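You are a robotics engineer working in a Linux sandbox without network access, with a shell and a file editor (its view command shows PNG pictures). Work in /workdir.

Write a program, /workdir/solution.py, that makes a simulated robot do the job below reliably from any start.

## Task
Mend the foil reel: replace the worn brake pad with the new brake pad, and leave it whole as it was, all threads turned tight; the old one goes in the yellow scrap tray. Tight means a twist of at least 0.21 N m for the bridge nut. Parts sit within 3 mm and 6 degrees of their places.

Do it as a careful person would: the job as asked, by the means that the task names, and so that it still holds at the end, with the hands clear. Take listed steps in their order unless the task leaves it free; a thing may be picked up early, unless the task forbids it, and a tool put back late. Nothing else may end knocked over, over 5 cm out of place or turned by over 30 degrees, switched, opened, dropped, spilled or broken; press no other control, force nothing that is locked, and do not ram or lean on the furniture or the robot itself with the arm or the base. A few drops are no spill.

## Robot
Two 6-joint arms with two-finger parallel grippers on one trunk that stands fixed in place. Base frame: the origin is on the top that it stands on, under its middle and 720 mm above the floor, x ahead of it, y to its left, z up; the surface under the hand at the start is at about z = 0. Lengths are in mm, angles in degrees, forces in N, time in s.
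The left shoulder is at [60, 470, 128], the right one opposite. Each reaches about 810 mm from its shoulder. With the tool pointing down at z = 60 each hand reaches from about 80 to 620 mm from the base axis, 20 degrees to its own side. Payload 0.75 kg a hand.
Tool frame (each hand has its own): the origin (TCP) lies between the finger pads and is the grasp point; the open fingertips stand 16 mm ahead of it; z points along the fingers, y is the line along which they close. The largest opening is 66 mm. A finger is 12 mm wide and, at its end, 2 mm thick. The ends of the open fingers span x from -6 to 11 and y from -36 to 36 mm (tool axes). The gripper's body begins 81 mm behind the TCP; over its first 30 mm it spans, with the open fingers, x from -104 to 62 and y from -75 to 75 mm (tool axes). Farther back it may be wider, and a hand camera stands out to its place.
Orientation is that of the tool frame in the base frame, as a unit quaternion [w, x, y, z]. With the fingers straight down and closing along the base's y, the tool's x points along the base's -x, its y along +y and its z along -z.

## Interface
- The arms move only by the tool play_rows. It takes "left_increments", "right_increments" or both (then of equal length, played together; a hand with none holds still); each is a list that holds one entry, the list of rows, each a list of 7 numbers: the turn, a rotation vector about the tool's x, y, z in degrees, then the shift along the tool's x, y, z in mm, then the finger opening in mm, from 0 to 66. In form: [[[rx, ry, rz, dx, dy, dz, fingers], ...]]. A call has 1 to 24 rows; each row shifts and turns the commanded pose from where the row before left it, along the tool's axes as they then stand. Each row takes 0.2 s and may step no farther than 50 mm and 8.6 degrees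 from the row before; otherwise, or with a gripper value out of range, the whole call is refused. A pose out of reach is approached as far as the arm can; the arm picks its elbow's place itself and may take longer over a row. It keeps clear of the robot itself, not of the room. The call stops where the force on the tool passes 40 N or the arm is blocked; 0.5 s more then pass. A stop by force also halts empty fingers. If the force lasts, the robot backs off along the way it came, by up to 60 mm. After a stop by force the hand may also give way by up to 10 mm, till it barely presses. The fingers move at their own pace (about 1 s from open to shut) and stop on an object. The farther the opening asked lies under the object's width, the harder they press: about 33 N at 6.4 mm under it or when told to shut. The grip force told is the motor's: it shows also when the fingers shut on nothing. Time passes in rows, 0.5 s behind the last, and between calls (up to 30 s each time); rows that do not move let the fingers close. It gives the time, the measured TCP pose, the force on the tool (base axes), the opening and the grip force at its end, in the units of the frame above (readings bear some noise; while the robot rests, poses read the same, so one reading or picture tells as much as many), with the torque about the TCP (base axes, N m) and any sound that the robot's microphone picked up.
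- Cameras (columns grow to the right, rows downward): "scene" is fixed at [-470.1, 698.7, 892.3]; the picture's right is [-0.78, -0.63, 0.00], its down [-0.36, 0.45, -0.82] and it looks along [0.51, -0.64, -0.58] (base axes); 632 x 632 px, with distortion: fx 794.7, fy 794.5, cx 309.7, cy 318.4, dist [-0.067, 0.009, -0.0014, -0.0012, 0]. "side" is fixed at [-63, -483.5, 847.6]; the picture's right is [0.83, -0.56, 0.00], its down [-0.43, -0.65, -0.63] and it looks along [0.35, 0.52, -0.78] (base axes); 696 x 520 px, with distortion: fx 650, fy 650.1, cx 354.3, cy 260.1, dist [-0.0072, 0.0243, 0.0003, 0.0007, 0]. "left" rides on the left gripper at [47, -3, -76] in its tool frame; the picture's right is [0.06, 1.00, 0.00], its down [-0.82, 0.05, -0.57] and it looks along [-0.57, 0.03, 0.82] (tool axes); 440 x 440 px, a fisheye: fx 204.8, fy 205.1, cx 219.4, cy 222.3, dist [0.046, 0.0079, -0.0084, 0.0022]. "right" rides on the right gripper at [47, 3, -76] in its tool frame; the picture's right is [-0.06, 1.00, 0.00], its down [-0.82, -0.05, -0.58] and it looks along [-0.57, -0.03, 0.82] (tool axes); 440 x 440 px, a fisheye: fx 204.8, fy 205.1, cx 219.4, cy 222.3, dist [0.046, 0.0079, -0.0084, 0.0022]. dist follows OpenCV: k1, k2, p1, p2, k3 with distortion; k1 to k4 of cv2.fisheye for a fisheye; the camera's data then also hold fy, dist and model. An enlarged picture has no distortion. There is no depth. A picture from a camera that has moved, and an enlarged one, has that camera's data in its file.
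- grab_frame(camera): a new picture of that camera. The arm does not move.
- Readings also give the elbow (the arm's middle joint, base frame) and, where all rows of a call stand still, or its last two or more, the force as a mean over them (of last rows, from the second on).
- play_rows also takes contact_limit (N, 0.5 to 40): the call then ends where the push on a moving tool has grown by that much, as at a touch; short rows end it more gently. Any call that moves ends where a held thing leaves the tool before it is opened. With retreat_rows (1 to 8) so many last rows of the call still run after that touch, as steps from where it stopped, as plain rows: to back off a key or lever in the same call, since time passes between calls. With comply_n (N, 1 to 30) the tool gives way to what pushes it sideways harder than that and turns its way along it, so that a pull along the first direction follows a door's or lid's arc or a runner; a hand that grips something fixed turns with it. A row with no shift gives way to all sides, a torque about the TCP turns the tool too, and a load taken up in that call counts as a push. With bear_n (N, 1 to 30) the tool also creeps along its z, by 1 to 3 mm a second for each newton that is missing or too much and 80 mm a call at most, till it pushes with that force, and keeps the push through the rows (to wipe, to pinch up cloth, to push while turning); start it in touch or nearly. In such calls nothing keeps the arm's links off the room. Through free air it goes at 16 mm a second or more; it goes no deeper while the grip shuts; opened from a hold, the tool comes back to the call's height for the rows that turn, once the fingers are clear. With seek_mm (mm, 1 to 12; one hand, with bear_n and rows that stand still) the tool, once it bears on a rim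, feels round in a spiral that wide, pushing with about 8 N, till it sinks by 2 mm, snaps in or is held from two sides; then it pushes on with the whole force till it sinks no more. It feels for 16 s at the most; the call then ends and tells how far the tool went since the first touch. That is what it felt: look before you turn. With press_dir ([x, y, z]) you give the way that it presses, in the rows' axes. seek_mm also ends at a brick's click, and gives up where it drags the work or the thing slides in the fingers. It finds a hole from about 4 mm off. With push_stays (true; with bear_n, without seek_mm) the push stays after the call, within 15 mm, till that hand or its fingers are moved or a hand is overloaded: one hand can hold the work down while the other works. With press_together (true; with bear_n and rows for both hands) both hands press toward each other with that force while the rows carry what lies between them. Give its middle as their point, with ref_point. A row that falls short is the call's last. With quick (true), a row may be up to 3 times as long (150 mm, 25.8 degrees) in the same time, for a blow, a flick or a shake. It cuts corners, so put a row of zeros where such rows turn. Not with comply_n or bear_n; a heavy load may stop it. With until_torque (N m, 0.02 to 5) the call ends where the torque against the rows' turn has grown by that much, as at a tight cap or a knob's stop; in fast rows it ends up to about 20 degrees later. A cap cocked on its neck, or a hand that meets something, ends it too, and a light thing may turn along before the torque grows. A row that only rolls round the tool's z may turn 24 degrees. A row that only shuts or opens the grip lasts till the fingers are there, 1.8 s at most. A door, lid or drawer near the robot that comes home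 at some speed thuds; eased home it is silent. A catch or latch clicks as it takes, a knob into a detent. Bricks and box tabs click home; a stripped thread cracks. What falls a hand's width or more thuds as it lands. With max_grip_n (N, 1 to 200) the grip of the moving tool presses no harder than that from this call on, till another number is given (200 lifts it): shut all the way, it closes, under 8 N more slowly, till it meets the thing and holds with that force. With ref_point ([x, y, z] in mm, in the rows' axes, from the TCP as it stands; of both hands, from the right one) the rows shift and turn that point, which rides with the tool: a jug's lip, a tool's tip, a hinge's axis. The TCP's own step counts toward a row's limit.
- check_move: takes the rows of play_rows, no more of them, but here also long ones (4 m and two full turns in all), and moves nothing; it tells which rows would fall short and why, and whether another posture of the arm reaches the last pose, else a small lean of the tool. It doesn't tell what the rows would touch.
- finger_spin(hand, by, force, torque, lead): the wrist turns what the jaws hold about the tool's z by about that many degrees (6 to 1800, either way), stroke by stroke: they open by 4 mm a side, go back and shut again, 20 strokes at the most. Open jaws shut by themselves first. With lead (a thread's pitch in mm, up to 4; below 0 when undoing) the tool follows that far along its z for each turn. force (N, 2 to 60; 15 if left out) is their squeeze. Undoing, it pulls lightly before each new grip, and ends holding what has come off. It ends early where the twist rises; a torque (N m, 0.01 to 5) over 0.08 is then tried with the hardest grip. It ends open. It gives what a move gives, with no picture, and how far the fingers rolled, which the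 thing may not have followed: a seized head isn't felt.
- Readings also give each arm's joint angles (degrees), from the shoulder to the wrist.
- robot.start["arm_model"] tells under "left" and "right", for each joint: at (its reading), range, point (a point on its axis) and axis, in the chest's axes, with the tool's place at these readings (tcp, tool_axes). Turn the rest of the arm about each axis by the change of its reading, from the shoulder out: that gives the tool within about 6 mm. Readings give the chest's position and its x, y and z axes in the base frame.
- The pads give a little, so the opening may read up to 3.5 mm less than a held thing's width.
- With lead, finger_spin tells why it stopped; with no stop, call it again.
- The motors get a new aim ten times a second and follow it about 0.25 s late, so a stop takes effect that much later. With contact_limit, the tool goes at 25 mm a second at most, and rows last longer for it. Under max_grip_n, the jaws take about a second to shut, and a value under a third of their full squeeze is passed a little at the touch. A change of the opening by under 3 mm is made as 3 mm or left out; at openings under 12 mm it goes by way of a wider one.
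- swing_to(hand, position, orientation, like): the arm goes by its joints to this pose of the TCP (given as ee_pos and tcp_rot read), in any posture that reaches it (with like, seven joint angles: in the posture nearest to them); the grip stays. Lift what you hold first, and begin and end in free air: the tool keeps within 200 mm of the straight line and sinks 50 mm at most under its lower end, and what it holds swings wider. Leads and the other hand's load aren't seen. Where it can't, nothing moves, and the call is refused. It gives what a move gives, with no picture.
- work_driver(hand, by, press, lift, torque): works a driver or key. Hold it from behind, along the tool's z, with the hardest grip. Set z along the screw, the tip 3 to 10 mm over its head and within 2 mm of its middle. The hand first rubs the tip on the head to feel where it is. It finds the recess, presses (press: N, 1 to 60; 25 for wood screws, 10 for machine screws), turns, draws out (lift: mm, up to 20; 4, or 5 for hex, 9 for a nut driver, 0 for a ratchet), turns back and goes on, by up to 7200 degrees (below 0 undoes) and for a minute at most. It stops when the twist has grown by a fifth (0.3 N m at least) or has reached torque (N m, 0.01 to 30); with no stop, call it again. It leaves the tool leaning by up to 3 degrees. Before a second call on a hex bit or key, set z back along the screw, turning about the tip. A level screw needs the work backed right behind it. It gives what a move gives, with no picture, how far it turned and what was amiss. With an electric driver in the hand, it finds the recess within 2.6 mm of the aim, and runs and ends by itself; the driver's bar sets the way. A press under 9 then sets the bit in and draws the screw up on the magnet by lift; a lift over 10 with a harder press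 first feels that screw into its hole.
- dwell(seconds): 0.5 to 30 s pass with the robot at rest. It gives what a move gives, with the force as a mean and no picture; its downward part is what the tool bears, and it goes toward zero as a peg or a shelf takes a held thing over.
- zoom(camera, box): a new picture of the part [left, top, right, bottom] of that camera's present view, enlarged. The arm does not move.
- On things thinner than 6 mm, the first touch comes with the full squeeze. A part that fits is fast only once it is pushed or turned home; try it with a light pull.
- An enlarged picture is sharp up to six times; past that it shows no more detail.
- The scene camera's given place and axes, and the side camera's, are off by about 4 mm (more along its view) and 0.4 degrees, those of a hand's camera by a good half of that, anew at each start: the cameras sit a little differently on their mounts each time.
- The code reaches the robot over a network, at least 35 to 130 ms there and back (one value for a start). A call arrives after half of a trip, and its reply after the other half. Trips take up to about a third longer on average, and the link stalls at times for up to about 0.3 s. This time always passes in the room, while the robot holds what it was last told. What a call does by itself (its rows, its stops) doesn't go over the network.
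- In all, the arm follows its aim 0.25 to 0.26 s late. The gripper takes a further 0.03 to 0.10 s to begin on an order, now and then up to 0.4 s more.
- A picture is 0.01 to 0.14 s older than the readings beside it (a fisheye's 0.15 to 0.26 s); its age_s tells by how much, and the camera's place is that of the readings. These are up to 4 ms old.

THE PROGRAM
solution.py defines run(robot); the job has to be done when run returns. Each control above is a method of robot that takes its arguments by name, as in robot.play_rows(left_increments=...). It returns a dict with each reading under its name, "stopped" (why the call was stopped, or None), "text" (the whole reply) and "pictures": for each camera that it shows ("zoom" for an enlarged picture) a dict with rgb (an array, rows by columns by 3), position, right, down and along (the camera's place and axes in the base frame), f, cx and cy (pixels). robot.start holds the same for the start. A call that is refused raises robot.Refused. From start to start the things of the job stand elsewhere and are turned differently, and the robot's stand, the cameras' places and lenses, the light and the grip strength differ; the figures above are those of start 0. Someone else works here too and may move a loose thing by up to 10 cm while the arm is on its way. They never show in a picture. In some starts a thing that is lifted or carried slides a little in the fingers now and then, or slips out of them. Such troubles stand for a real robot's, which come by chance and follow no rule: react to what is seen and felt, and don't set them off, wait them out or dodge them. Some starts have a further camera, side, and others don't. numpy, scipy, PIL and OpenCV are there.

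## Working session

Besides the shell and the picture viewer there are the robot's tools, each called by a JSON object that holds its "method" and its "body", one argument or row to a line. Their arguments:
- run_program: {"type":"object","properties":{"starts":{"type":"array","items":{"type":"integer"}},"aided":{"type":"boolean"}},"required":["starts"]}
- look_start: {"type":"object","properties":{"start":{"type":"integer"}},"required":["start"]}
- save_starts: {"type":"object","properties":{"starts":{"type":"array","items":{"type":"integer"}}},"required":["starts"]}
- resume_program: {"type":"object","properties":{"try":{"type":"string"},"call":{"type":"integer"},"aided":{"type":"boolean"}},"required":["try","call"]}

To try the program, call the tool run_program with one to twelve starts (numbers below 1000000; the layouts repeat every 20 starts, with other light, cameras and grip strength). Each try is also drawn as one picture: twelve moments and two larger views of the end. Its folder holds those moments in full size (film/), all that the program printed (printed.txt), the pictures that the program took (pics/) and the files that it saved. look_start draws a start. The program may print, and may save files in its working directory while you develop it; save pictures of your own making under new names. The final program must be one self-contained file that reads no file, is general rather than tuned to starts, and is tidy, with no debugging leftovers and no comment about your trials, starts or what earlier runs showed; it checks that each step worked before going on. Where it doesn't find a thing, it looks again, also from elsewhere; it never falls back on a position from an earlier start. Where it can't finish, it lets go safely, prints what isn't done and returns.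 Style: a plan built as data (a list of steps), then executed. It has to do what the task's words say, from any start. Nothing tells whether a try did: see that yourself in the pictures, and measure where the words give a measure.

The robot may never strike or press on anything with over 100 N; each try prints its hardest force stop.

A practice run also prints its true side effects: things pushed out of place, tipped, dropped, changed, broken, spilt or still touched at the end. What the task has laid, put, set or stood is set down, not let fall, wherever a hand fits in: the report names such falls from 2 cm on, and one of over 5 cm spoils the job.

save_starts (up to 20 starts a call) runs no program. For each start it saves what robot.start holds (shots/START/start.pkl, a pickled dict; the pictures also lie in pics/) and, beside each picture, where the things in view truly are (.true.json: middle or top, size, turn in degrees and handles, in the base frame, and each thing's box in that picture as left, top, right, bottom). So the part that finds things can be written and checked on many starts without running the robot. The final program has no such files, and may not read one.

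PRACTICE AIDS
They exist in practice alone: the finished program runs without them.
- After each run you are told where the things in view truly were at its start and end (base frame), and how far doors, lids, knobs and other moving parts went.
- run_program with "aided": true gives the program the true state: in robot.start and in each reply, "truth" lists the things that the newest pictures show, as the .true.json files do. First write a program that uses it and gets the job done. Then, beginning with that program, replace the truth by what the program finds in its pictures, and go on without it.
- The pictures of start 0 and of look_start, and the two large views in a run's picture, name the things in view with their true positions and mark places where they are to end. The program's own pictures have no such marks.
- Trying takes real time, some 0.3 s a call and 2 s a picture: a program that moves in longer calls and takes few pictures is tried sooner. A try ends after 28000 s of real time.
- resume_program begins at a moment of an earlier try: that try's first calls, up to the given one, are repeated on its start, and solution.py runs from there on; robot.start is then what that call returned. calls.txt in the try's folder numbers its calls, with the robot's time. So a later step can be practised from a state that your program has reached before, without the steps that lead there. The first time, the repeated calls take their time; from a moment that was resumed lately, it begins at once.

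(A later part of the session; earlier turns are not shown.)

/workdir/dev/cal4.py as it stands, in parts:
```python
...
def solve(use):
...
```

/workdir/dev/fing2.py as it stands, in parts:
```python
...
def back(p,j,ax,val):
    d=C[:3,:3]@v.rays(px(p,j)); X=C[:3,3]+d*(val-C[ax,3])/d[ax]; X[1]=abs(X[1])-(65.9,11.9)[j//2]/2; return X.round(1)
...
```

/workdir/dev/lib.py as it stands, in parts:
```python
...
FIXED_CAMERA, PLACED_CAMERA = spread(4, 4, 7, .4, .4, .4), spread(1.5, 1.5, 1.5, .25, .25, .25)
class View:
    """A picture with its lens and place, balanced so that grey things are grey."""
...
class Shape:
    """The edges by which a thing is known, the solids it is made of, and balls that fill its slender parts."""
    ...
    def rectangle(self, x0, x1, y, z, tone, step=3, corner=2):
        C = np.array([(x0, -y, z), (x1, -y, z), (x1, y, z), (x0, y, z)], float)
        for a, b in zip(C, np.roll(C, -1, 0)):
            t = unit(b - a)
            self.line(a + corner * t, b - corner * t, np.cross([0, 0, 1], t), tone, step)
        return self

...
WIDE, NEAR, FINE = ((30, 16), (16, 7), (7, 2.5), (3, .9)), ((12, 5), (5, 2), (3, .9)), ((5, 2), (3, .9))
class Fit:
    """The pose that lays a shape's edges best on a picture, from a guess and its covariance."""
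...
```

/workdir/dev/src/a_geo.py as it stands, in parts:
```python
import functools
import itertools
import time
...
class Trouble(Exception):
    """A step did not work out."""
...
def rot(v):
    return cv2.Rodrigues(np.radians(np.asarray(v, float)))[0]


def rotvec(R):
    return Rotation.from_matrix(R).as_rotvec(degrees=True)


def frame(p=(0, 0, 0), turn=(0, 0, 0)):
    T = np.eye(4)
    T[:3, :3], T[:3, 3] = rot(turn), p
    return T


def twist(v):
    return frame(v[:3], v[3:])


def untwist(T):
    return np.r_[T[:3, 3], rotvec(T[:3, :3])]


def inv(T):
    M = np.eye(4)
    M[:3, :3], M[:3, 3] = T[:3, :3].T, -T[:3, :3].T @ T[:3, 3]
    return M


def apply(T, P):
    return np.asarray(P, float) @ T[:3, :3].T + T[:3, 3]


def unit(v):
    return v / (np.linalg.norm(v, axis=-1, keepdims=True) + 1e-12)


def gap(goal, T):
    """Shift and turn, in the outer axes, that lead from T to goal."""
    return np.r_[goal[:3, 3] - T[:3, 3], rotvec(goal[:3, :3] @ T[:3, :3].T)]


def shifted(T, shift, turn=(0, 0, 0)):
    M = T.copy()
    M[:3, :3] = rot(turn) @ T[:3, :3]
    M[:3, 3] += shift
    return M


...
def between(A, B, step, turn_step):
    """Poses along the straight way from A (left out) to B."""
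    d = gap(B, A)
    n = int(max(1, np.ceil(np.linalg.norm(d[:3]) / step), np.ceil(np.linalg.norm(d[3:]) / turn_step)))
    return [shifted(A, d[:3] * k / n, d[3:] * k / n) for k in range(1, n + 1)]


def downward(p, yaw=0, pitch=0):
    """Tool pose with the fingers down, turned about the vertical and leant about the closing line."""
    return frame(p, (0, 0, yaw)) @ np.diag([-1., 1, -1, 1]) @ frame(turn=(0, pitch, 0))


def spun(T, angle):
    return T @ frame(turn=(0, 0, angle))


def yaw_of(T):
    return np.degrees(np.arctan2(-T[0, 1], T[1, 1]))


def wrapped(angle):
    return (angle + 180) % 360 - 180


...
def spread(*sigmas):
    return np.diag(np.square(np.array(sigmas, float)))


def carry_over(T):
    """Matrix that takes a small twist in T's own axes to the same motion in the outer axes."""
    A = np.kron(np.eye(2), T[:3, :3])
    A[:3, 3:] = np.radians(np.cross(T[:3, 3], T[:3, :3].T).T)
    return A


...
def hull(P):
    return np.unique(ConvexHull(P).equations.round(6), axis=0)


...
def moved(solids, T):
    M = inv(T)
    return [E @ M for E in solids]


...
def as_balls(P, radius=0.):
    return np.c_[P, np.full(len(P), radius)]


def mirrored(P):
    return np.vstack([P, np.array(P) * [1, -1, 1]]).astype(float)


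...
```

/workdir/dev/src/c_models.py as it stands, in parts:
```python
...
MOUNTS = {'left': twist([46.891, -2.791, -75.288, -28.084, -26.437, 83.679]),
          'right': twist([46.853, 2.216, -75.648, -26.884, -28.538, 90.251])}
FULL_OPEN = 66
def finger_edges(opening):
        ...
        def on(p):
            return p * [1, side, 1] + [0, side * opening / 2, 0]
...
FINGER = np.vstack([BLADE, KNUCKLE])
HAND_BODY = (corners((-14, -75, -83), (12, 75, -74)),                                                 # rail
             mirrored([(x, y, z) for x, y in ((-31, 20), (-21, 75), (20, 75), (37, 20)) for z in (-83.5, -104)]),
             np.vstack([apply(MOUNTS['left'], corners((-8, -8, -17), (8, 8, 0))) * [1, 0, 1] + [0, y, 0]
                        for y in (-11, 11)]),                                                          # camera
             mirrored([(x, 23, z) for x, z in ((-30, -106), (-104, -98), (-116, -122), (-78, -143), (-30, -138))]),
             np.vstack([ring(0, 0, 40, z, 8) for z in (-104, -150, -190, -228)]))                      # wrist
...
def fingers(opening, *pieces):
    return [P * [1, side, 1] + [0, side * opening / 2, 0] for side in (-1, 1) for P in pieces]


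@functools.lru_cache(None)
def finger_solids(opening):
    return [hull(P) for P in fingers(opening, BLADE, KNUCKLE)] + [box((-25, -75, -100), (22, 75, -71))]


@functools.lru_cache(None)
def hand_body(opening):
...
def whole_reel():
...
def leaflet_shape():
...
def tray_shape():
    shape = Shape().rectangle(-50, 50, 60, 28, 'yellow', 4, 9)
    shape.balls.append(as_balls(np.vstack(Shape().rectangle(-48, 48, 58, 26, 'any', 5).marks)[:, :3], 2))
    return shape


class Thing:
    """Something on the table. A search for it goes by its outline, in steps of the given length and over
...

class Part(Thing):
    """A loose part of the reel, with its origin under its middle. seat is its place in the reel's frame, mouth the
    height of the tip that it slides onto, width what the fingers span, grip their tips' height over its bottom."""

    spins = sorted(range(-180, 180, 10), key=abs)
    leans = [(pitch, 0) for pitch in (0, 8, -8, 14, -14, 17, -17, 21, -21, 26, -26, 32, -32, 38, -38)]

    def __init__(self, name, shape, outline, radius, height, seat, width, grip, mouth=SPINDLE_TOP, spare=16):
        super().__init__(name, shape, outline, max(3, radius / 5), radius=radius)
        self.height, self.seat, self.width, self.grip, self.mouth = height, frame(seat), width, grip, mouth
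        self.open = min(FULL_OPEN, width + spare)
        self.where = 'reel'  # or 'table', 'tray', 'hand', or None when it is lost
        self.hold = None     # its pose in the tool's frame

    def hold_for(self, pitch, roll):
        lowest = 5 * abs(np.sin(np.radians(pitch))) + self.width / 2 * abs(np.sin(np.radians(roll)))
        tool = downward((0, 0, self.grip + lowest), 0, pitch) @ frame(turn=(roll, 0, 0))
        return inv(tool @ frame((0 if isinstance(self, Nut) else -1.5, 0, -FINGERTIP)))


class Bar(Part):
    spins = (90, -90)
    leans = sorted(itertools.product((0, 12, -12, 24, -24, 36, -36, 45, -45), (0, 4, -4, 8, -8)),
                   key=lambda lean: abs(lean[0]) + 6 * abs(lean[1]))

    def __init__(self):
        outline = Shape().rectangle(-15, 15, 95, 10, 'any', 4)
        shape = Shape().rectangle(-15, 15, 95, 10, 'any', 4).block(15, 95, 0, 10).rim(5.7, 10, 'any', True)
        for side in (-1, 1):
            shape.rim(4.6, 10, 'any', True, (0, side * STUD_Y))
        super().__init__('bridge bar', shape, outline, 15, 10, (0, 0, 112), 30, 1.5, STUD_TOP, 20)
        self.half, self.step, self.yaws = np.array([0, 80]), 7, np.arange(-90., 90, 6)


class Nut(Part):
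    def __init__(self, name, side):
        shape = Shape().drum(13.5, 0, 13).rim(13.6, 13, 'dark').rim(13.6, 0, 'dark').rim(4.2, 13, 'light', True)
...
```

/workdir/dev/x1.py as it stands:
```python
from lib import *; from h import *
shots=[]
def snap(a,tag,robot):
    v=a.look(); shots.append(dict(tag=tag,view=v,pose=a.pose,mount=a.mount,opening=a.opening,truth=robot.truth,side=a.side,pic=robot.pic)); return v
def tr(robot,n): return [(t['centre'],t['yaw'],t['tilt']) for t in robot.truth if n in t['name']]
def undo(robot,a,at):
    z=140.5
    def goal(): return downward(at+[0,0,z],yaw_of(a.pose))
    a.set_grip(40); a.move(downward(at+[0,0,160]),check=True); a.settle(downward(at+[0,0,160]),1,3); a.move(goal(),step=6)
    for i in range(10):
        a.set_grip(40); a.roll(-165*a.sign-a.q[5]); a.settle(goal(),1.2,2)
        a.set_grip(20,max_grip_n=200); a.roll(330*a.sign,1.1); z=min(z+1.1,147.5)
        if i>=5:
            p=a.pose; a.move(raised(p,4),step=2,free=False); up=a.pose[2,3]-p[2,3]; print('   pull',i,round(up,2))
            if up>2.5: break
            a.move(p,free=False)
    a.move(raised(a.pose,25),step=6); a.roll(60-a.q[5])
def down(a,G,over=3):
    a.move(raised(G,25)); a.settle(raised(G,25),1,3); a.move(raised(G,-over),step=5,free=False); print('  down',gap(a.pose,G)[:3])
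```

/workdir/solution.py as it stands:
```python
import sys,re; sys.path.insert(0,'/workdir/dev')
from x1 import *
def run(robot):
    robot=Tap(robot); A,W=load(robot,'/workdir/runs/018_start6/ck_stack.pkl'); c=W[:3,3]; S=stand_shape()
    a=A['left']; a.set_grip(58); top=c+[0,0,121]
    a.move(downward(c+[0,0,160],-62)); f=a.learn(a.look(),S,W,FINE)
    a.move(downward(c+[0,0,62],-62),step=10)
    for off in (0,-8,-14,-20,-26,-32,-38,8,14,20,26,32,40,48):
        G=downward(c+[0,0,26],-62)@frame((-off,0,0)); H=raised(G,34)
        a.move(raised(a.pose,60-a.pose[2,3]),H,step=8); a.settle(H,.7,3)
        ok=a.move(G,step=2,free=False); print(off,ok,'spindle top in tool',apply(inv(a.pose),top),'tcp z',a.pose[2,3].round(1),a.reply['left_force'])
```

```bash
cd /workdir; cp -r dev/src dev/src_old; cp dev/lib.py dev/lib_old.py
python - <<'E'
import re
p='dev/src/a_geo.py'; s=open(p).read()
s=s.replace("import functools\n","import collections\nimport functools\n")
s=s.replace('''def spun(T, angle):''','''def upright(T, z):
    return frame((*T[:2, 3], z), (0, 0, yaw_of(T)))


def spun(T, angle):''')
s=s.replace('''def mirrored(P):''','''def placed(balls, T):
    return np.c_[apply(T, balls[:, :3]), balls[:, 3]]


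def mirrored(P):''')
open(p,'w').write(s)

p='dev/src/c_models.py'; s=open(p).read()
s=s.replace('''@functools.lru_cache(None)
def hand_body(opening):
    pieces = fingers(opening, FINGER) + list(HAND_BODY)
    return as_balls(np.vstack(pieces)), [hull(P) for P in pieces]
''','''@functools.lru_cache(None)
def hand_shape(opening):
    shape, pieces = Shape(), fingers(opening, FINGER) + list(HAND_BODY)
    shape.balls, shape.solids = [as_balls(P) for P in pieces], [hull(P) for P in pieces]
    return shape
''')
s=s.replace('''class Part(Thing):''','''def fixtures():
    reel = Thing('reel', whole_reel(), Shape().rectangle(-50, 50, 108, 7.5, 'blue'), 12, range(-90, 90, 10), (50, 108))
    leaflet = Thing('leaflet', leaflet_shape(), leaflet_shape(), 18, range(-64, 65, 8), (96, 210))
    return reel, leaflet, Thing('scrap tray', tray_shape(), tray_shape(), 10, range(-90, 90, 15), (50, 60))


class Part(Thing):''')
s=s.replace('''    spins = (90, -90)
''','''    spins = (0, 180)
''')
s=s.replace('''        self.half, self.step, self.yaws = np.array([0, 80]), 7, np.arange(-90., 90, 6)
''','''        self.half, self.step, self.yaws = np.array([0, 80]), 7, np.arange(-90., 90, 6)

    def hold_for(self, pitch, roll):
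        return spun(super().hold_for(pitch, roll), 90)
''')
s=s.replace("        self.where = 'reel'  # or 'table', 'tray', 'hand', or None when it is lost\n        self.hold = None     # its pose in the tool's frame\n",
"        self.where = None  # 'reel', 'table', 'tray' or 'hand', once it is known\n        self.hold = None   # its pose in the frame of the tool that holds it\n")
open(p,'w').write(s)
E
cat > dev/src/d_arm.py <<'E'


# ---------------------------------------------------------------- an arm that learns its own errors

class Chain:
    """Kinematics of one arm by its joint readings."""

    def __init__(self, model, chest):
        self.used = [i for i, axis in enumerate(model['axis']) if np.linalg.norm(axis) > .5]
        self.q0 = np.array(model['at'])[self.used]
        self.limits = np.array(model['range'])[self.used]
        self.axes = unit(np.array(model['axis'])[self.used]) @ chest[:3, :3].T
        self.points = apply(chest, np.array(model['point'])[self.used])
        self.tool = chest @ frame(model['tcp'], rotvec(np.array(model['tool_axes']).T))
        self.shoulder, elbow, wrist = self.points[[1, 2, 4]]
        self.wrist = apply(inv(self.tool), wrist)
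        self.span = np.linalg.norm(elbow - self.shoulder) + np.linalg.norm(wrist - elbow)

    def forward(self, q):
        """The tool's pose, its Jacobian and a point on each joint's axis."""
        T, M, axes, points = np.eye(4), np.eye(4), np.empty((6, 3)), np.empty((6, 3))
        for j, (axis, point) in enumerate(zip(self.axes, self.points)):
            axes[j], points[j] = T[:3, :3] @ axis, T[:3, :3] @ point + T[:3, 3]
            M[:3, :3] = rot(axis * (q[j] - self.q0[j]))
            M[:3, 3] = point - M[:3, :3] @ point
            T = T @ M
        T = T @ self.tool
        return T, np.vstack([np.radians(np.cross(axes, T[:3, 3] - points)).T, axes.T]), points

    def inverse(self, goal, q):
        """Joint angles near q that give the pose, or None."""
        for _ in range(25):
            T, J, _ = self.forward(q)
            miss = gap(goal, T)
            if np.abs(miss).max() < .005:
                return q
            d = np.linalg.solve(J.T @ J + 1e-4 * np.eye(6), J.T @ miss)
            q = q + d * min(1, 25 / np.abs(d).max())
        return None


class Arm:
    """Poses are true ones. The errors of the readings are learnt from pictures of the reel:
    an offset for each joint, a misplaced foot, and a rest at the tool that fades as the arm moves on."""

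    SLACK = np.array([.27, .62, .35, .05, .08, .4])   # how far a joint's aim must lead before the joint follows
    TRIFLE = np.array([.07, .08, .15, 0, 0, .2])      # joint errors not worth turning back for
    SPARE = np.array([1, 3, 14, 5, 3, 5])             # what a plan leaves free before each joint's limit
    WAIST_STOP = 76.                                  # farther in, the arm meets the robot's body
    REST = spread(.6, .6, .6, .2, .2, .2)

    def __init__(self, robot, side):
        self.robot, self.side, self.sign = robot, side, 1 if side == 'left' else -1
        start = robot.start
        chest = frame(start['chest position'], rotvec(np.array(start['chest axes']).T))
        self.chain = Chain(start['arm_model'][side], chest)
        self.low, self.high = self.chain.limits[:, 0] + [3, 3, 12, 3, 3, 3], self.chain.limits[:, 1] - 3
        self.high[0] = self.WAIST_STOP
        self.mount = MOUNTS[side]
        self.errors = np.zeros(18)
        self.doubt = spread(1.5, 1, 1.5, 3.5, 3.5, 3.5, 8, 8, 3, 1, .5, 1, .6, .6, .6, .2, .2, .2)
        self.grip, self.load, self.q = FULL_OPEN, None, None
        self.read(start)
        self.aim, self.trail = self.q.copy(), np.zeros(6)
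        self.home = self.joints_for(downward((240, self.sign * 390, 220), -30 * self.sign))

    # -- where the arm is

    def read(self, reply):
        self.reply = reply
        w, x, y, z = reply[self.side + '_tcp_rot']
        told = frame(reply[self.side + '_ee_pos'], Rotation.from_quat([x, y, z, w]).as_rotvec(degrees=True))
        self.opening = reply[self.side + '_opening']
        self.take_place(told, np.array(reply[self.side + '_joint angles'])[self.chain.used])

    def take_place(self, told, near):
        q = self.chain.inverse(told, near)
        q = near if q is None else q
        if self.q is not None:
            way = gap(told, self.chain.forward(self.q)[0])
            keep = np.exp(-np.linalg.norm(way[:3]) / 150 - np.linalg.norm(way[3:]) / 60)
            fade = np.r_[np.ones(12), np.full(6, keep)]
            self.errors, self.doubt = self.errors * fade, self.doubt * np.outer(fade, fade)
            self.doubt[12:, 12:] += (1 - keep ** 2) * self.REST
        self.q = q

    def pose_at(self, q):
        return twist(self.errors[6:12]) @ self.chain.forward(q + self.errors[:6])[0] @ twist(self.errors[12:])

    @property
    def pose(self):
        return self.pose_at(self.q)

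    def joints_for(self, goal, near=None, spare=0):
        """The readings at which the tool truly stands at goal, or None if it can't."""
        goal = inv(twist(self.errors[6:12])) @ goal @ inv(twist(self.errors[12:]))
        out = apply(goal, self.chain.wrist) - self.chain.shoulder
        waist = np.degrees(np.arctan2(-self.sign * out[1], out[0]))
        if np.linalg.norm(out) > self.chain.span or waist - self.errors[0] > self.WAIST_STOP + 1:
            return None
        seed = [waist, 0, 80, 0, 100, waist + self.sign * yaw_of(goal)] if near is None else near + self.errors[:6]
        q = self.chain.inverse(goal, np.array(seed))
        if q is None:
            return None
        q = wrapped(q - self.errors[:6]) if near is None else q - self.errors[:6]
        return q if self.leeway(q) > spare else None

    def leeway(self, q):
        """How far the joints are from their limits, in units of SPARE."""
        return (np.minimum(q - self.low, self.high - q) / self.SPARE).min()

    def forearm(self, q):
        elbow, wrist = apply(twist(self.errors[6:12]), self.chain.forward(q + self.errors[:6])[2][[2, 4]])
        return as_balls(np.linspace(elbow, wrist, 8), 38)

    def torque_about(self, point):
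        """The torque on the tool about the vertical through point."""
        lever = (self.pose[:3, 3] - point) / 1000
        return self.reply[self.side + '_ft_torque'][2] + np.cross(lever, self.reply[self.side + '_force'])[2]

    # -- looking

    def look(self):
        time.sleep(.25)  # the picture is older than the readings
        view = View(self.robot.grab_frame(camera=self.side)['pictures'][self.side])
        self.take_place(view.pose @ inv(MOUNTS[self.side]), self.q)
        view.pose = self.pose @ self.mount
        view.blinds = view.own_blinds = moved(finger_solids(round(self.opening)), inv(self.mount))
        A = self.sensitivity(view.pose)
        view.doubt = A @ self.doubt @ A.T
        return view

    def find_mount(self):
        """Find the camera's place on the hand from the fingers in its picture; tells whether they showed."""
        view = self.look()
        view.pose, view.blinds = MOUNTS[self.side], []
        to_tool = carry_over(view.pose)
        fit = Fit(view, finger_edges(self.opening), np.eye(4), to_tool @ spread(2.5, 2.5, 2.5, .2, .2, .2) @ to_tool.T,
                  ((16, 8), (8, 3), (3, .9)))
        log('mount', self.side, fit.support, untwist(fit.pose))  #D
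        if fit.support > .5:
            self.mount = inv(fit.pose) @ view.pose
        return fit.support > .5

    def sensitivity(self, place):
        """How a thing that truly stands at place seems to move, in its own axes, with each error."""
        T, J, _ = self.chain.forward(self.q + self.errors[:6])
        about_tool = carry_over(frame(T[:3, 3])) @ J
        return -carry_over(inv(place)) @ np.hstack([about_tool, np.eye(6), carry_over(T)])

    def learn(self, view, shape, place):
        """Fit a shape whose place is known, and learn from where it seems to be; tells whether it showed."""
        A = self.sensitivity(place)
        on_camera = carry_over(inv(place) @ view.pose)
        doubt = A @ self.doubt @ A.T + on_camera @ spread(.15, .15, .25, .05, .05, .05) @ on_camera.T
        if doubt[0, 0] + doubt[1, 1] > 6 ** 2:
            guesses = [shifted(place, (x, y, 0)) for x in (0, -20, 20) for y in (0, -20, 20)]
            fit = max((Fit(view, shape, guess, doubt, WIDE) for guess in guesses), key=lambda fit: fit.support)
        else:
            fit = Fit(view, shape, place, doubt, NEAR)
        note(view, fit, 'learn', self.side, untwist(inv(place) @ fit.pose))  #D
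        if fit.support < .45 or fit.count < 30:
            return False
        gain = self.doubt @ A.T @ np.linalg.inv(doubt)
        self.errors = self.errors + gain @ untwist(inv(place) @ fit.pose)
        self.doubt = self.doubt - gain @ (doubt - np.linalg.inv(np.linalg.inv(doubt) + fit.knowledge)) @ gain.T
        view.pose, view.doubt = self.pose @ self.mount, PLACED_CAMERA
        return True

    # -- moving

    def rows_to(self, aims):
        rows, T = [], self.chain.forward(self.aim)[0]
        for aim in aims:
            for step in between(T, self.chain.forward(aim)[0], 45, 8):
                d = untwist(inv(T) @ step)
                rows.append([*map(float, d[3:]), *map(float, d[:3]), float(self.grip)])
                T = step
        return rows

    def play(self, rows, aim, free, **options):
        """Play rows that end at the joint aim; tells whether they ran through or were ended by until_torque.
        In free air, learn by how much the joints trail their aim."""
        for i in range(0, len(rows), 24):
            self.read(self.robot.play_rows(**{self.side + '_increments': [rows[i:i + 24]]}, **options))
            stop = self.reply['stopped'] or 'short' in self.reply['text'] and 'a row fell short'
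            if stop:
                self.aim = self.chain.inverse(self.chain.forward(self.q)[0], self.q)
                if 'until_torque' in options and 'torque' in stop:
                    return False
                raise Trouble(f'the {self.side} arm was stopped: {stop}')
        self.aim = aim
        if free:
            self.trail = np.clip(self.trail, aim - self.q - self.SLACK, aim - self.q + self.SLACK)
        return True

    def run_joints(self, path, free=True, **options):
        """Lead the joints through the angles in path, taking up their slack at each turning back."""
        aims, q = [], self.q
        slack = np.clip(self.aim - self.q - self.trail, -self.SLACK, self.SLACK)
        for goal in path:
            wanted = np.sign(goal - q) * self.SLACK
            goes = (np.abs(goal - q) > self.TRIFLE) | (np.abs(wanted - slack) < .15)
            q, slack = np.where(goes, goal, q), np.where(goes, wanted, slack)
            aims.append(q + self.trail + slack)
        return self.play(self.rows_to(aims), aims[-1], free, **options)

    def move(self, *goals, step=12, **options):
        """Go along straight lines, by step in each row."""
        path, q, T = [], self.q, self.pose
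        for goal in goals:
            for pose in between(T, goal, step, 7):
                q = self.joints_for(pose, q, -.6)
                if q is None:
                    raise Trouble(f'the {self.side} arm cannot reach {goal[:3, 3].round()}')
                path.append(q)
            T = goal
        return self.run_joints(path, **options)

    def swing(self, stations, step=30):
        """The joint angles, row by row, on straight lines in joint space through stations."""
        path = []
        for a, b in zip(stations, stations[1:]):
            speed = np.array([self.chain.forward(q)[1] @ (b - a) for q in (a, (a + b) / 2, b)])
            rows = max(np.linalg.norm(speed[:, :3], axis=1).max() / step, np.linalg.norm(speed[:, 3:], axis=1).max() / 7)
            path += list(np.linspace(a, b, int(rows) + 2)[1:])
        return path

    def drawn_up(self, q, lift, fold=0):
        """q with the shoulder lifted and the elbow folded, the tool leaning as before where it can."""
        return np.clip(q + [0, -lift, fold, 0, lift - fold, 0], self.low, self.high)

    def settle(self, goal, tolerance=.6, tries=8):
        """Nudge the tool till it rests at goal; gives the miss that is left."""
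        weights = np.array([1, 1, .5, 1, 1, 1])
        for attempt in range(tries + 1):
            miss = gap(goal, self.pose) * weights
            size = max(np.linalg.norm(miss[:3]), np.linalg.norm(miss[3:]) * .8)
            if size < tolerance or attempt == tries:
                return size
            J = self.chain.forward(self.q + self.errors[:6])[1] * weights[:, None]
            d = np.linalg.solve(J.T @ J + .05 * np.eye(6), J.T @ miss)
            taken_up = np.abs(np.sign(d) * self.SLACK - (self.aim - self.q - self.trail)) < .15
            J = J * ((np.abs(d) > self.TRIFLE) | taken_up)
            self.run_joints([self.q + .9 * np.linalg.solve(J.T @ J + .05 * np.eye(6), J.T @ miss)])

    def roll(self, angle, rise=0, pace=24, **options):
        """Turn the last joint alone, anticlockwise as seen from above, while the hand rises."""
        n = int(abs(angle) / pace) + 1
        goal = self.chain.forward(self.aim)[0] @ frame((0, 0, -rise), (0, 0, -angle))
        aim = self.chain.inverse(goal, self.aim + [0, 0, 0, 0, 0, self.sign * angle])
        return self.play([[0, 0, float(-angle / n), 0, 0, float(-rise / n), float(self.grip)]] * n, aim, False, **options)

    def set_grip(self, opening):
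        if opening != self.grip:
            self.grip = opening
            self.play([[0, 0, 0, 0, 0, 0, float(opening)]], self.aim, False, max_grip_n=200)

    def holds(self, part):
        return self.grip < part.width and -4.5 < self.opening - part.width < 3
E
grep -n "stopped=" runs/01[1-6]_start6/tap.txt | grep -v "stopped=None" | head; grep -h -B1 -A3 "short" runs/*/tap.txt | grep -v "^left_\|^right_" | head -30
```

```text
runs/012_start6/tap.txt:965:== 176 play_rows {'right_increments': 14, 'until_torque': 0.2} stopped=stopped in row 11 (right hand): the torque grew by the amount asked; the commanded pose is now the measured one
runs/012_start6/tap.txt:1219:== 198 play_rows {'right_increments': 1} stopped=stopped in row 1 (right hand): the held thing left the tool; the commanded pose is now the measured one
runs/015_start6/tap.txt:1396:== 128 play_rows {'left_increments': 14} stopped=stopped in row 11 (left hand): the held thing left the tool; the commanded pose is now the measured one
runs/015_start6/tap.txt:1506:== 133 play_rows {'left_increments': 14} stopped=stopped in row 6 (left hand): the held thing left the tool; the commanded pose is now the measured one
runs/015_start6/tap.txt:1681:== 141 play_rows {'left_increments': 14} stopped=stopped in row 12 (left hand): the force on the tool passed its limit at 48 N (the readings are from after the stop); the commanded pose is now the measured one
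runs/015_start6/tap.txt:1704:== 142 play_rows {'left_increments': 1} stopped=stopped in row 1 (left hand): the force on the tool passed its limit at 47 N (the readings are from after the stop); the commanded pose is now the measured one
runs/015_start6/tap.txt:1727:== 143 play_rows {'left_increments': 1} stopped=stopped in row 1 (left hand): the force on the tool passed its limit at 52 N (the readings are from after the stop); the commanded pose is now the measured one
runs/015_start6/tap.txt:1911:== 151 play_rows {'left_increments': 14} stopped=stopped in row 4 (left hand): the held thing left the tool; the commanded pose is now the measured one
runs/015_start6/tap.txt:2002:== 155 play_rows {'left_increments': 1} stopped=stopped in row 1 (left hand): the force on the tool passed its limit at 40 N (the readings are from after the stop); the commanded pose is now the measured one
runs/015_start6/tap.txt:2229:== 165 play_rows {'left_increments': 14} stopped=stopped in row 5 (left hand): the held thing left the tool; the commanded pose is now the measured one
== 7 check_move {'left_increments': 8} stopped=None
left hand would fall short: row 8 (row 8: the arm would meet the robot's body; short by 25.0 mm and 4.0 degrees; no clear posture reaches the last pose from here; it does with the tool turned by [-11.0, 11.0, 0.0] degrees about the base axes)
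--
== 30 check_move {'right_increments': 6} stopped=None
right hand would fall short: row 5, 6 (row 5: the arm would meet the robot's body; short by 7.0 mm and 5.0 degrees; no clear posture reaches the last pose from here; it does with the tool turned by [-9.0, 12.0, 1.0] degrees about the base axes)
--
== 3 check_move {'left_increments': 4} stopped=None
left hand would fall short: row 4 (row 4: the arm would meet the robot's body; short by 140.0 mm and 0.0 degrees; no clear posture reaches the last pose from here)
== 4 check_move {'left_increments': 4} stopped=None
left hand would fall short: row 4 (row 4: the arm would meet the robot's body; short by 143.0 mm and 0.0 degrees; no clear posture reaches the last pose from here)
== 5 check_move {'left_increments': 4} stopped=None
left hand would fall short: row 4 (row 4: the arm would meet the robot's body; short by 141.0 mm and 0.0 degrees; no clear posture reaches the last pose from here)
== 6 check_move {'left_increments': 4} stopped=None
left hand would fall short: row 4 (row 4: the arm would meet the robot's body; short by 142.0 mm and 0.0 degrees; no clear posture reaches the last pose from here)
== 7 check_move {'left_increments': 4} stopped=None
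left hand would fall short: row 4 (row 4: the arm would meet the robot's body; short by 141.0 mm and 0.0 degrees; no clear posture reaches the last pose from here)
== 8 check_move {'left_increments': 4} stopped=None
left hand would fall short: row 4 (row 4: the arm would meet the robot's body; short by 143.0 mm and 0.0 degrees; no clear posture reaches the last pose from here)
== 9 check_move {'left_increments': 4} stopped=None
left hand would fall short: row 2, 3, 4 (row 2: joint 6 at its end (1 is at the shoulder); short by 18.0 mm and 7.0 degrees; no clear posture reaches the last pose from here)
== 10 check_move {'left_increments': 4} stopped=None
left hand would fall short: row 4 (row 4: the arm would meet the robot's body; short by 140.0 mm and 0.0 degrees; no clear posture reaches the last pose from here)
== 11 check_move {'left_increments': 4} stopped=None
left hand would fall short: row 4 (row 4: the arm would meet the robot's body; short by 144.0 mm and 0.0 degrees; no clear posture reaches the last pose from here)
== 12 check_move {'left_increments': 4} stopped=None
left hand would fall short: row 4 (row 4: the arm would meet the robot's body; short by 142.0 mm and 0.0 degrees; no clear posture reaches the last pose from here)
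== 13 check_move {'left_increments': 4} stopped=None
left hand would fall short: row 4 (row 4: the arm would meet the robot's body; short by 141.0 mm and 0.0 degrees; no clear posture reaches the last pose from here)
== 14 check_move {'left_increments': 4} stopped=None
left hand would fall short: row 4 (row 4: the arm would meet the robot's body; short by 142.0 mm and 0.0 degrees; no clear posture reaches the last pose from here)
```

```bash
cd /workdir; sed -n '940,1060p' runs/012_start6/tap.txt | grep -v "^left_\|chest\|elbow\|allow"; cat runs/012_start6/solution.py | tail -30; grep -h "short" runs/*/printed.txt | head -8; cat runs/013_start6/solution.py | tail -32; cat runs/013_start6/printed.txt
```

```text
== 175 play_rows {'right_increments': 1} stopped=None
time_s: 225.0
right_ee_pos: [231.2, -87.8, 140.5]
right_tcp_rot: [-0.004, 0.911, 0.412, -0.027]
right_force: [0.9, 0.2, 2.0]
right_mean force: [-0.65, -0.99, 0.69]
right_ft_torque: [-0.17, 0.11, 0.02]
right_opening: 26.2
right_gripper_force: 32.0
right_joint angles: [64.7, 14.5, 0.0, 87.8, 2.4, 79.8, -164.4]
== 176 play_rows {'right_increments': 14, 'until_torque': 0.2} stopped=stopped in row 11 (right hand): the torque grew by the amount asked; the commanded pose is now the measured one
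time_s: 227.7
right_ee_pos: [223.0, -90.0, 139.8]
right_tcp_rot: [-0.034, -0.151, 0.988, -0.01]
right_force: [-5.8, -5.6, 7.0]
right_ft_torque: [0.1, -0.13, -0.47]
right_opening: 24.1
right_gripper_force: 24.9
right_joint angles: [65.5, 14.2, 0.0, 88.3, 2.7, 80.6, 47.5]
stopped in row 11 (right hand): the torque grew by the amount asked; the commanded pose is now the measured one
== 177 grab_frame {'camera': 'right'} stopped=None
taken
== 178 play_rows {'right_increments': 1} stopped=None
time_s: 228.9
right_ee_pos: [222.6, -90.2, 139.9]
right_tcp_rot: [-0.036, -0.153, 0.988, -0.01]
right_force: [-6.7, -7.6, 3.4]
right_ft_torque: [-0.01, 0.04, 0.03]
right_opening: 23.8
right_gripper_force: 31.5
right_joint angles: [65.5, 14.2, 0.0, 88.3, 2.8, 80.7, 47.3]
== 179 grab_frame {'camera': 'right'} stopped=None
taken
== 180 play_rows {'right_increments': 1} stopped=None
time_s: 230.1
right_ee_pos: [222.1, -89.8, 139.9]
right_tcp_rot: [-0.036, -0.134, 0.99, -0.01]
right_force: [-6.8, -8.3, 1.7]
right_ft_torque: [0.16, 0.09, 0.04]
right_opening: 23.1
right_gripper_force: 30.5
right_joint angles: [65.5, 14.2, 0.0, 88.3, 2.9, 80.7, 49.5]
== 181 grab_frame {'camera': 'right'} stopped=None
taken
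== 182 play_rows {'right_increments': 1} stopped=None
time_s: 231.3
right_ee_pos: [221.6, -89.7, 139.9]
right_tcp_rot: [-0.036, -0.121, 0.992, -0.011]
right_force: [-7.5, -8.4, 2.2]
right_ft_torque: [-0.05, 0.17, 0.11]
right_opening: 23.1
right_gripper_force: 18.9
right_joint angles: [65.6, 14.2, 0.0, 88.3, 2.9, 80.7, 51.1]
== 183 grab_frame {'camera': 'right'} stopped=None
taken
== 184 play_rows {'right_increments': 1} stopped=None
time_s: 232.6
import sys,re; sys.path.insert(0,'/workdir/dev')
from lib import *; from h import *
def run(robot):
    robot=Tap(robot); A,W=load(robot,'/workdir/runs/011_start6/ck_off.pkl'); a=A['right']; ims=[]
    a.trail=a.aim-a.q-(a.play-a.SLACK); del a.play
    at=W[:3,3]+[0,-80,0]
    def goal(z): return downward(at+[0,0,z],yaw_of(a.pose))
    def nut():
        a.look(); return [(t['centre'],t['yaw'],t['tilt']) for t in robot.truth if 'nut' in t['name'] and t['centre'][1]<0]
    a.move(goal(160),step=4); print(a.settle(goal(160)),nut())
    a.move(goal(143),step=3,free=False); print('down',gap(a.pose,goal(0)),a.reply['right_force'],nut())
    for i in range(11):
        a.roll(330,-1.1,until_torque=.2); print(i,'turned',gap(a.pose,goal(0))[:3],a.opening,a.reply['right_ft_torque'],a.reply['right_force'],a.reply['stopped'],a.q[5].round(1),nut())
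        if a.reply['stopped']: break
        z=a.pose[2,3]
        a.set_grip(38); a.run_joints([a.q]); a.roll(-165-a.q[5]); z=140.5+max(0,6-1.05*(i+1)); e=gap(a.pose,goal(z)); s=a.settle(goal(z),1.,3); print('   back',e[:3],round(s,2))
        a.set_grip(20)
    print(brief(a.reply,'right'))
    save(robot,'snug',(A,W))
    for i in range(12):
        a.roll(2); print(i,round(a.aim[5],1),a.q[5].round(1),a.reply['right_ft_torque'],a.opening,nut(),brief(a.reply,'right').split(']')[-1])
{'stopped': None, 'text': 'left hand would fall short: row 1, 2 (row 1: the arm is stretched; short by 275.0 mm and 0.0 degrees; no clear posture reaches the last pose from here)', 'left hand would fall short': 'row 1, 2 (row 1: the arm is stretched; short by 275.0 mm and 0.0 degrees; no clear posture reaches the last pose from here)', 'pictures': {}}
{'stopped': None, 'text': "right hand would fall short: row 1, 2 (row 1: the arm would meet the robot's body; short by 214.0 mm and 0.0 degrees; no clear posture reaches the last pose from here)", 'right hand would fall short': "row 1, 2 (row 1: the arm would meet the robot's body; short by 214.0 mm and 0.0 degrees; no clear posture reaches the last pose from here)", 'pictures': {}}
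{'stopped': None, 'text': 'left hand would fall short: row 1, 2 (row 1: the arm is stretched; short by 275.0 mm and 0.0 degrees; no clear posture reaches the last pose from here)', 'left hand would fall short': 'row 1, 2 (row 1: the arm is stretched; short by 275.0 mm and 0.0 degrees; no clear posture reaches the last pose from here)', 'pictures': {}}
{'stopped': None, 'text': "right hand would fall short: row 1, 2 (row 1: the arm would meet the robot's body; short by 213.0 mm and 0.0 degrees; no clear posture reaches the last pose from here)", 'right hand would fall short': "row 1, 2 (row 1: the arm would meet the robot's body; short by 213.0 mm and 0.0 degrees; no clear posture reaches the last pose from here)", 'pictures': {}}
{'stopped': None, 'text': 'left hand would fall short: row 1, 2 (row 1: the arm would meet the other arm; short by 284.0 mm and 0.0 degrees; no clear posture reaches the last pose from here)', 'left hand would fall short': 'row 1, 2 (row 1: the arm would meet the other arm; short by 284.0 mm and 0.0 degrees; no clear posture reaches the last pose from here)', 'pictures': {}}
{'stopped': None, 'text': "right hand would fall short: row 1, 2 (row 1: the arm would meet the robot's body; short by 213.0 mm and 0.0 degrees; no clear posture reaches the last pose from here)", 'right hand would fall short': "row 1, 2 (row 1: the arm would meet the robot's body; short by 213.0 mm and 0.0 degrees; no clear posture reaches the last pose from here)", 'pictures': {}}
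left hand would fall short: row 2 (row 2: the arm would meet the robot's body; short by 152.0 mm and 0.0 degre
right hand would fall short: row 2 (row 2: the arm would meet the robot's body; short by 152.0 mm and 0.0 degr
import sys,re; sys.path.insert(0,'/workdir/dev')
from lib import *; from h import *
def run(robot):
    robot=Tap(robot); A,W=load(robot,'/workdir/runs/012_start6/ck_snug.pkl'); a=A['right']; ims=[]; robot.n=175
    a.read(robot.start); a.aim=a.q+a.trail
    at=W[:3,3]+[0,-80,0]
    def goal(z): return downward(at+[0,0,z],yaw_of(a.pose))
    def nut():
        a.look(); return [(t['centre'],t['yaw']) for t in robot.truth if 'nut' in t['name'] and t['centre'][1]<0]
    a.roll(130,-.4)
    for i in range(26):
        a.roll(4); print(i,round(a.aim[5]-a.q[5],1),a.q[5].round(1),a.reply['right_ft_torque'],a.opening,untwist(inv(a.pose)@goal(140))[:3],nut(),brief(a.reply,'right').split(']')[-1])
        if a.opening<23: break
0 0.3 -31.0 [-0.06, 0.29, 0.08] 26.2 [ 0.6  -0.57 -0.92] [([230.0, -80.0, 129.0], 113.0)]  
1 0.4 -27.1 [-0.18, 0.16, 0.11] 26.2 [ 0.54 -0.51 -0.93] [([230.0, -80.0, 129.0], 109.0)]  
2 0.0 -22.8 [-0.11, 0.15, 0.09] 26.2 [ 0.52 -0.55 -1.01] [([230.0, -80.0, 129.0], 104.0)]  
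3 -0.1 -18.7 [-0.05, 0.36, 0.09] 26.2 [ 0.48 -0.59 -1.02] [([230.0, -80.0, 129.0], 100.0)]  
4 0.1 -14.8 [-0.06, 0.26, 0.1] 26.2 [ 0.45 -0.52 -1.02] [([230.0, -80.0, 129.0], 97.0)]  
5 0.0 -10.8 [-0.01, 0.33, 0.11] 26.2 [ 0.4  -0.55 -1.02] [([230.0, -80.0, 129.0], 92.0)]  
6 0.1 -6.9 [-0.01, 0.38, 0.13] 26.2 [ 0.4  -0.48 -1.01] [([230.0, -80.0, 129.0], 88.0)]  
7 0.0 -2.8 [-0.1, 0.15, 0.12] 26.2 [ 0.37 -0.51 -1.01] [([230.0, -80.0, 129.0], 85.0)]  
8 0.3 1.0 [-0.23, 0.05, 0.12] 26.2 [ 0.33 -0.53 -1.01] [([230.0, -80.0, 129.0], 81.0)]  
9 0.5 4.8 [-0.04, -0.12, 0.12] 26.2 [ 0.3  -0.56 -1.12] [([230.0, -80.0, 129.0], 77.0)]  
10 0.4 8.9 [-0.22, -0.02, 0.12] 26.2 [ 0.22 -0.42 -1.12] [([230.0, -80.0, 129.0], 73.0)]  
11 0.3 12.9 [-0.22, -0.09, 0.09] 26.2 [ 0.2  -0.46 -1.09] [([230.0, -80.0, 129.0], 69.0)]  
12 0.4 16.8 [-0.14, -0.09, 0.14] 26.2 [ 0.17 -0.46 -1.11] [([230.0, -80.0, 129.0], 65.0)]  
13 0.7 20.6 [-0.22, -0.13, 0.17] 26.2 [ 0.14 -0.33 -1.11] [([230.0, -80.0, 129.0], 61.0)]  
14 0.7 24.5 [-0.14, -0.08, 0.27] 26.2 [ 0.12 -0.34 -1.1 ] [([230.0, -80.0, 128.0], 57.0)]  
15 0.8 28.4 [-0.06, -0.08, 0.3] 26.2 [ 0.1  -0.34 -1.12] [([230.0, -80.0, 128.0], 53.0)]  
16 0.8 32.4 [-0.08, -0.17, 0.36] 26.2 [ 0.02 -0.26 -1.12] [([230.0, -80.0, 128.0], 49.0)]  
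17 1.2 36.1 [-0.06, 0.04, 0.5] 26.2 [ 0.   -0.26 -1.22] [([230.0, -80.0, 128.0], 46.0)]  
18 1.4 39.8 [0.1, -0.11, 0.57] 26.2 [-0.37 -0.21 -1.12] [([230.0, -80.0, 128.0], 43.0)]  
19 1.4 43.9 [0.13, -0.11, 0.59] 26.2 [-0.92 -0.17 -1.14] [([230.0, -80.0, 128.0], 42.0)]  
20 1.4 47.8 [0.02, -0.01, 0.55] 26.6 [-1.68 -0.02 -1.17] [([230.0, -80.0, 128.0], 42.0)]  
21 0.8 52.5 [0.02, 0.07, 0.5] 26.9 [-2.64 -0.21 -1.28] [([230.0, -80.0, 128.0], 41.0)]  
22 0.8 56.4 [0.11, -0.09, 0.22] 26.6 [-3.51 -0.36 -1.22] [([230.0, -80.0, 128.0], 41.0)]  
23 0.4 60.8 [0.02, 0.14, 0.21] 26.2 [-4.72 -0.41 -1.14] [([230.0, -80.0, 128.0], 41.0)]  
24 0.8 64.5 [0.04, 0.13, 0.36] 25.9 [-5.33 -0.13 -1.15] [([230.0, -80.0, 128.0], 41.0)]  
25 0.7 68.5 [-0.02, 0.12, 0.44] 25.9 [-6.26 -0.13 -1.08] [([230.0, -80.0, 128.0], 41.0)]  
```

```bash
cd /workdir; cat runs/014_start6/solution.py | tail -32; cat runs/014_start6/printed.txt; grep -h -i "short" runs/*/tap.txt | grep -v "would fall" | head
```

```text
import sys,re; sys.path.insert(0,'/workdir/dev')
from lib import *; from h import *
def run(robot):
    robot=Tap(robot); A,W=load(robot,'/workdir/runs/010_start6/ck_atnut.pkl'); a=A['right']; ims=[]
    a.trail=a.aim-a.q-(a.play-a.SLACK); del a.play
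    at=W[:3,3]+[0,-80,0]; LEAN=12
    def goal(z,roll=None):
        G=downward(at+[0,0,z],0,LEAN)@frame((0,0,-10))
        if roll is None: x=G[:3,:3].T@a.pose[:3,0]; roll=np.degrees(np.arctan2(x[1],x[0]))
        return G@frame(turn=(0,0,roll))
    def nut():
        ims.append(draw(a.look(),[],1)); return [(t['centre'],t['yaw'],t['tilt']) for t in robot.truth if 'nut' in t['name'] and t['centre'][1]<0]
    z=130.5
    print(goal(z,0)[:3,2]); a.move(raised(a.pose,4),goal(z+3,0),step=5); a.settle(goal(z,0),.8,4); q0=a.q[5]
    a.set_grip(20); a.roll(-40); print('loosen',a.reply['right_ft_torque'],nut())
    for i in range(9):
        a.set_grip(40); a.roll(165-a.q[5]); e=gap(a.pose,goal(z)); s=a.settle(goal(z),1.,3)
        a.set_grip(20,max_grip_n=10); print(i,'back',e[:3],round(s,1),a.opening,a.reply['right_gripper_force'])
        for k in range(2):
            ok=a.roll(-150+0*k,.5); print('      ',gap(a.pose,goal(z))[:3],a.opening,a.reply['right_force'],a.reply['stopped'])
        print('    ',nut())
        if a.opening<22: break
        p=a.pose; a.move(raised(p,3),step=2,free=False); up=a.pose[2,3]-p[2,3]; print('   pull',round(up,2))
        if up>2: break
        z+=1.; a.move(p,free=False)
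    a.move(raised(a.pose,15),step=3); print(nut())
    montage(ims,4,'m.png')
[-0.21  0.   -0.98]
loosen [-0.41, -0.29, -0.11] [([230.0, -80.0, 129.0], -51.0, 0)]
0 back [-1.35  0.4   1.56] 0.7 30.4 8.4
       [-0.04  0.27  0.71] 27.6 [-1.9, 1.1, 4.0] None
       [0.46 0.27 0.63] 26.9 [-2.5, -0.3, 0.2] None
     [([230.0, -80.0, 130.0], -122.0, 0)]
   pull 0.31
1 back [ 2.83 -2.22 -0.02] 0.5 30.1 7.8
       [-1.54 -0.81  0.16] 27.6 [-2.3, -5.0, 0.6] None
       [0.35 0.4  0.38] 26.9 [-2.2, -4.6, -0.4] None
     [([230.0, -80.0, 131.0], 177.0, 0)]
   pull 0.63
2 back [ 0.19 -1.63 -0.23] 0.9 28.0 8.0
       [-0.04  0.28  0.7 ] 27.6 [0.5, 5.4, -0.3] None
       [0.26 0.4  1.11] 27.3 [-0.4, 0.7, -4.6] None
     [([230.0, -80.0, 132.0], 117.0, 0)]
   pull 1.31
3 back [ 2.22 -1.61  1.06] 0.4 28.0 8.3
       [-0.24  0.24  0.62] 27.6 [-4.9, -7.2, -0.3] None
       [-0.35  0.23  0.78] 26.9 [-4.2, -6.5, -0.1] None
     [([230.0, -80.0, 133.0], 58.0, 0)]
   pull 0.47
4 back [ 2.39 -0.69  0.03] 0.4 28.0 8.5
       [-0.15  0.32 -0.19] 27.6 [0.7, 2.7, 0.1] None
       [0.06 0.24 0.33] 26.9 [1.2, 0.7, -2.7] None
     [([230.0, -80.0, 134.0], -3.0, 0)]
   pull 1.62
5 back [ 1.09 -1.29 -0.49] 0.8 28.0 8.5
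       [-1.15 -0.46 -0.43] 27.6 [-2.5, -7.5, -1.2] None
       [0.15 0.37 0.42] 26.9 [-1.3, -1.6, 2.0] None
     [([230.0, -80.0, 135.0], -63.0, 0)]
   pull 0.56
6 back [ 1.68 -0.63 -0.69] 0.8 28.3 8.3
       [-0.04  0.05  1.2 ] 27.6 [2.4, 5.6, -0.6] None
       [0.46 0.26 1.43] 26.9 [0.8, 3.1, -5.4] None
     [([230.0, -80.0, 136.0], -122.0, 0)]
   pull 0.14
7 back [3.06 1.42 4.11] 1.0 28.0 9.3
       [0.35 0.2  2.11] 26.9 [-4.0, -2.3, -6.3] None
       [0.34 0.84 3.44] 26.9 [-2.4, -2.6, -3.7] None
     [([231.0, -80.0, 139.0], -178.0, 6)]
   pull 3.98
[([234.0, -80.0, 156.0], -178.0, 6)]
right hand out of reach, approached as far as the arm can: row 3 (row 3: the arm would meet the robot's body; short by 4.0 mm and 0.0 degrees)
left hand out of reach, approached as far as the arm can: row 11 (row 11: joint 6 at its end (1 is at the shoulder); short by 2.0 mm and 16.0 degrees)
left hand out of reach, approached as far as the arm can: row 10 (row 10: joint 6 at its end (1 is at the shoulder); short by 1.0 mm and 8.0 degrees)
```

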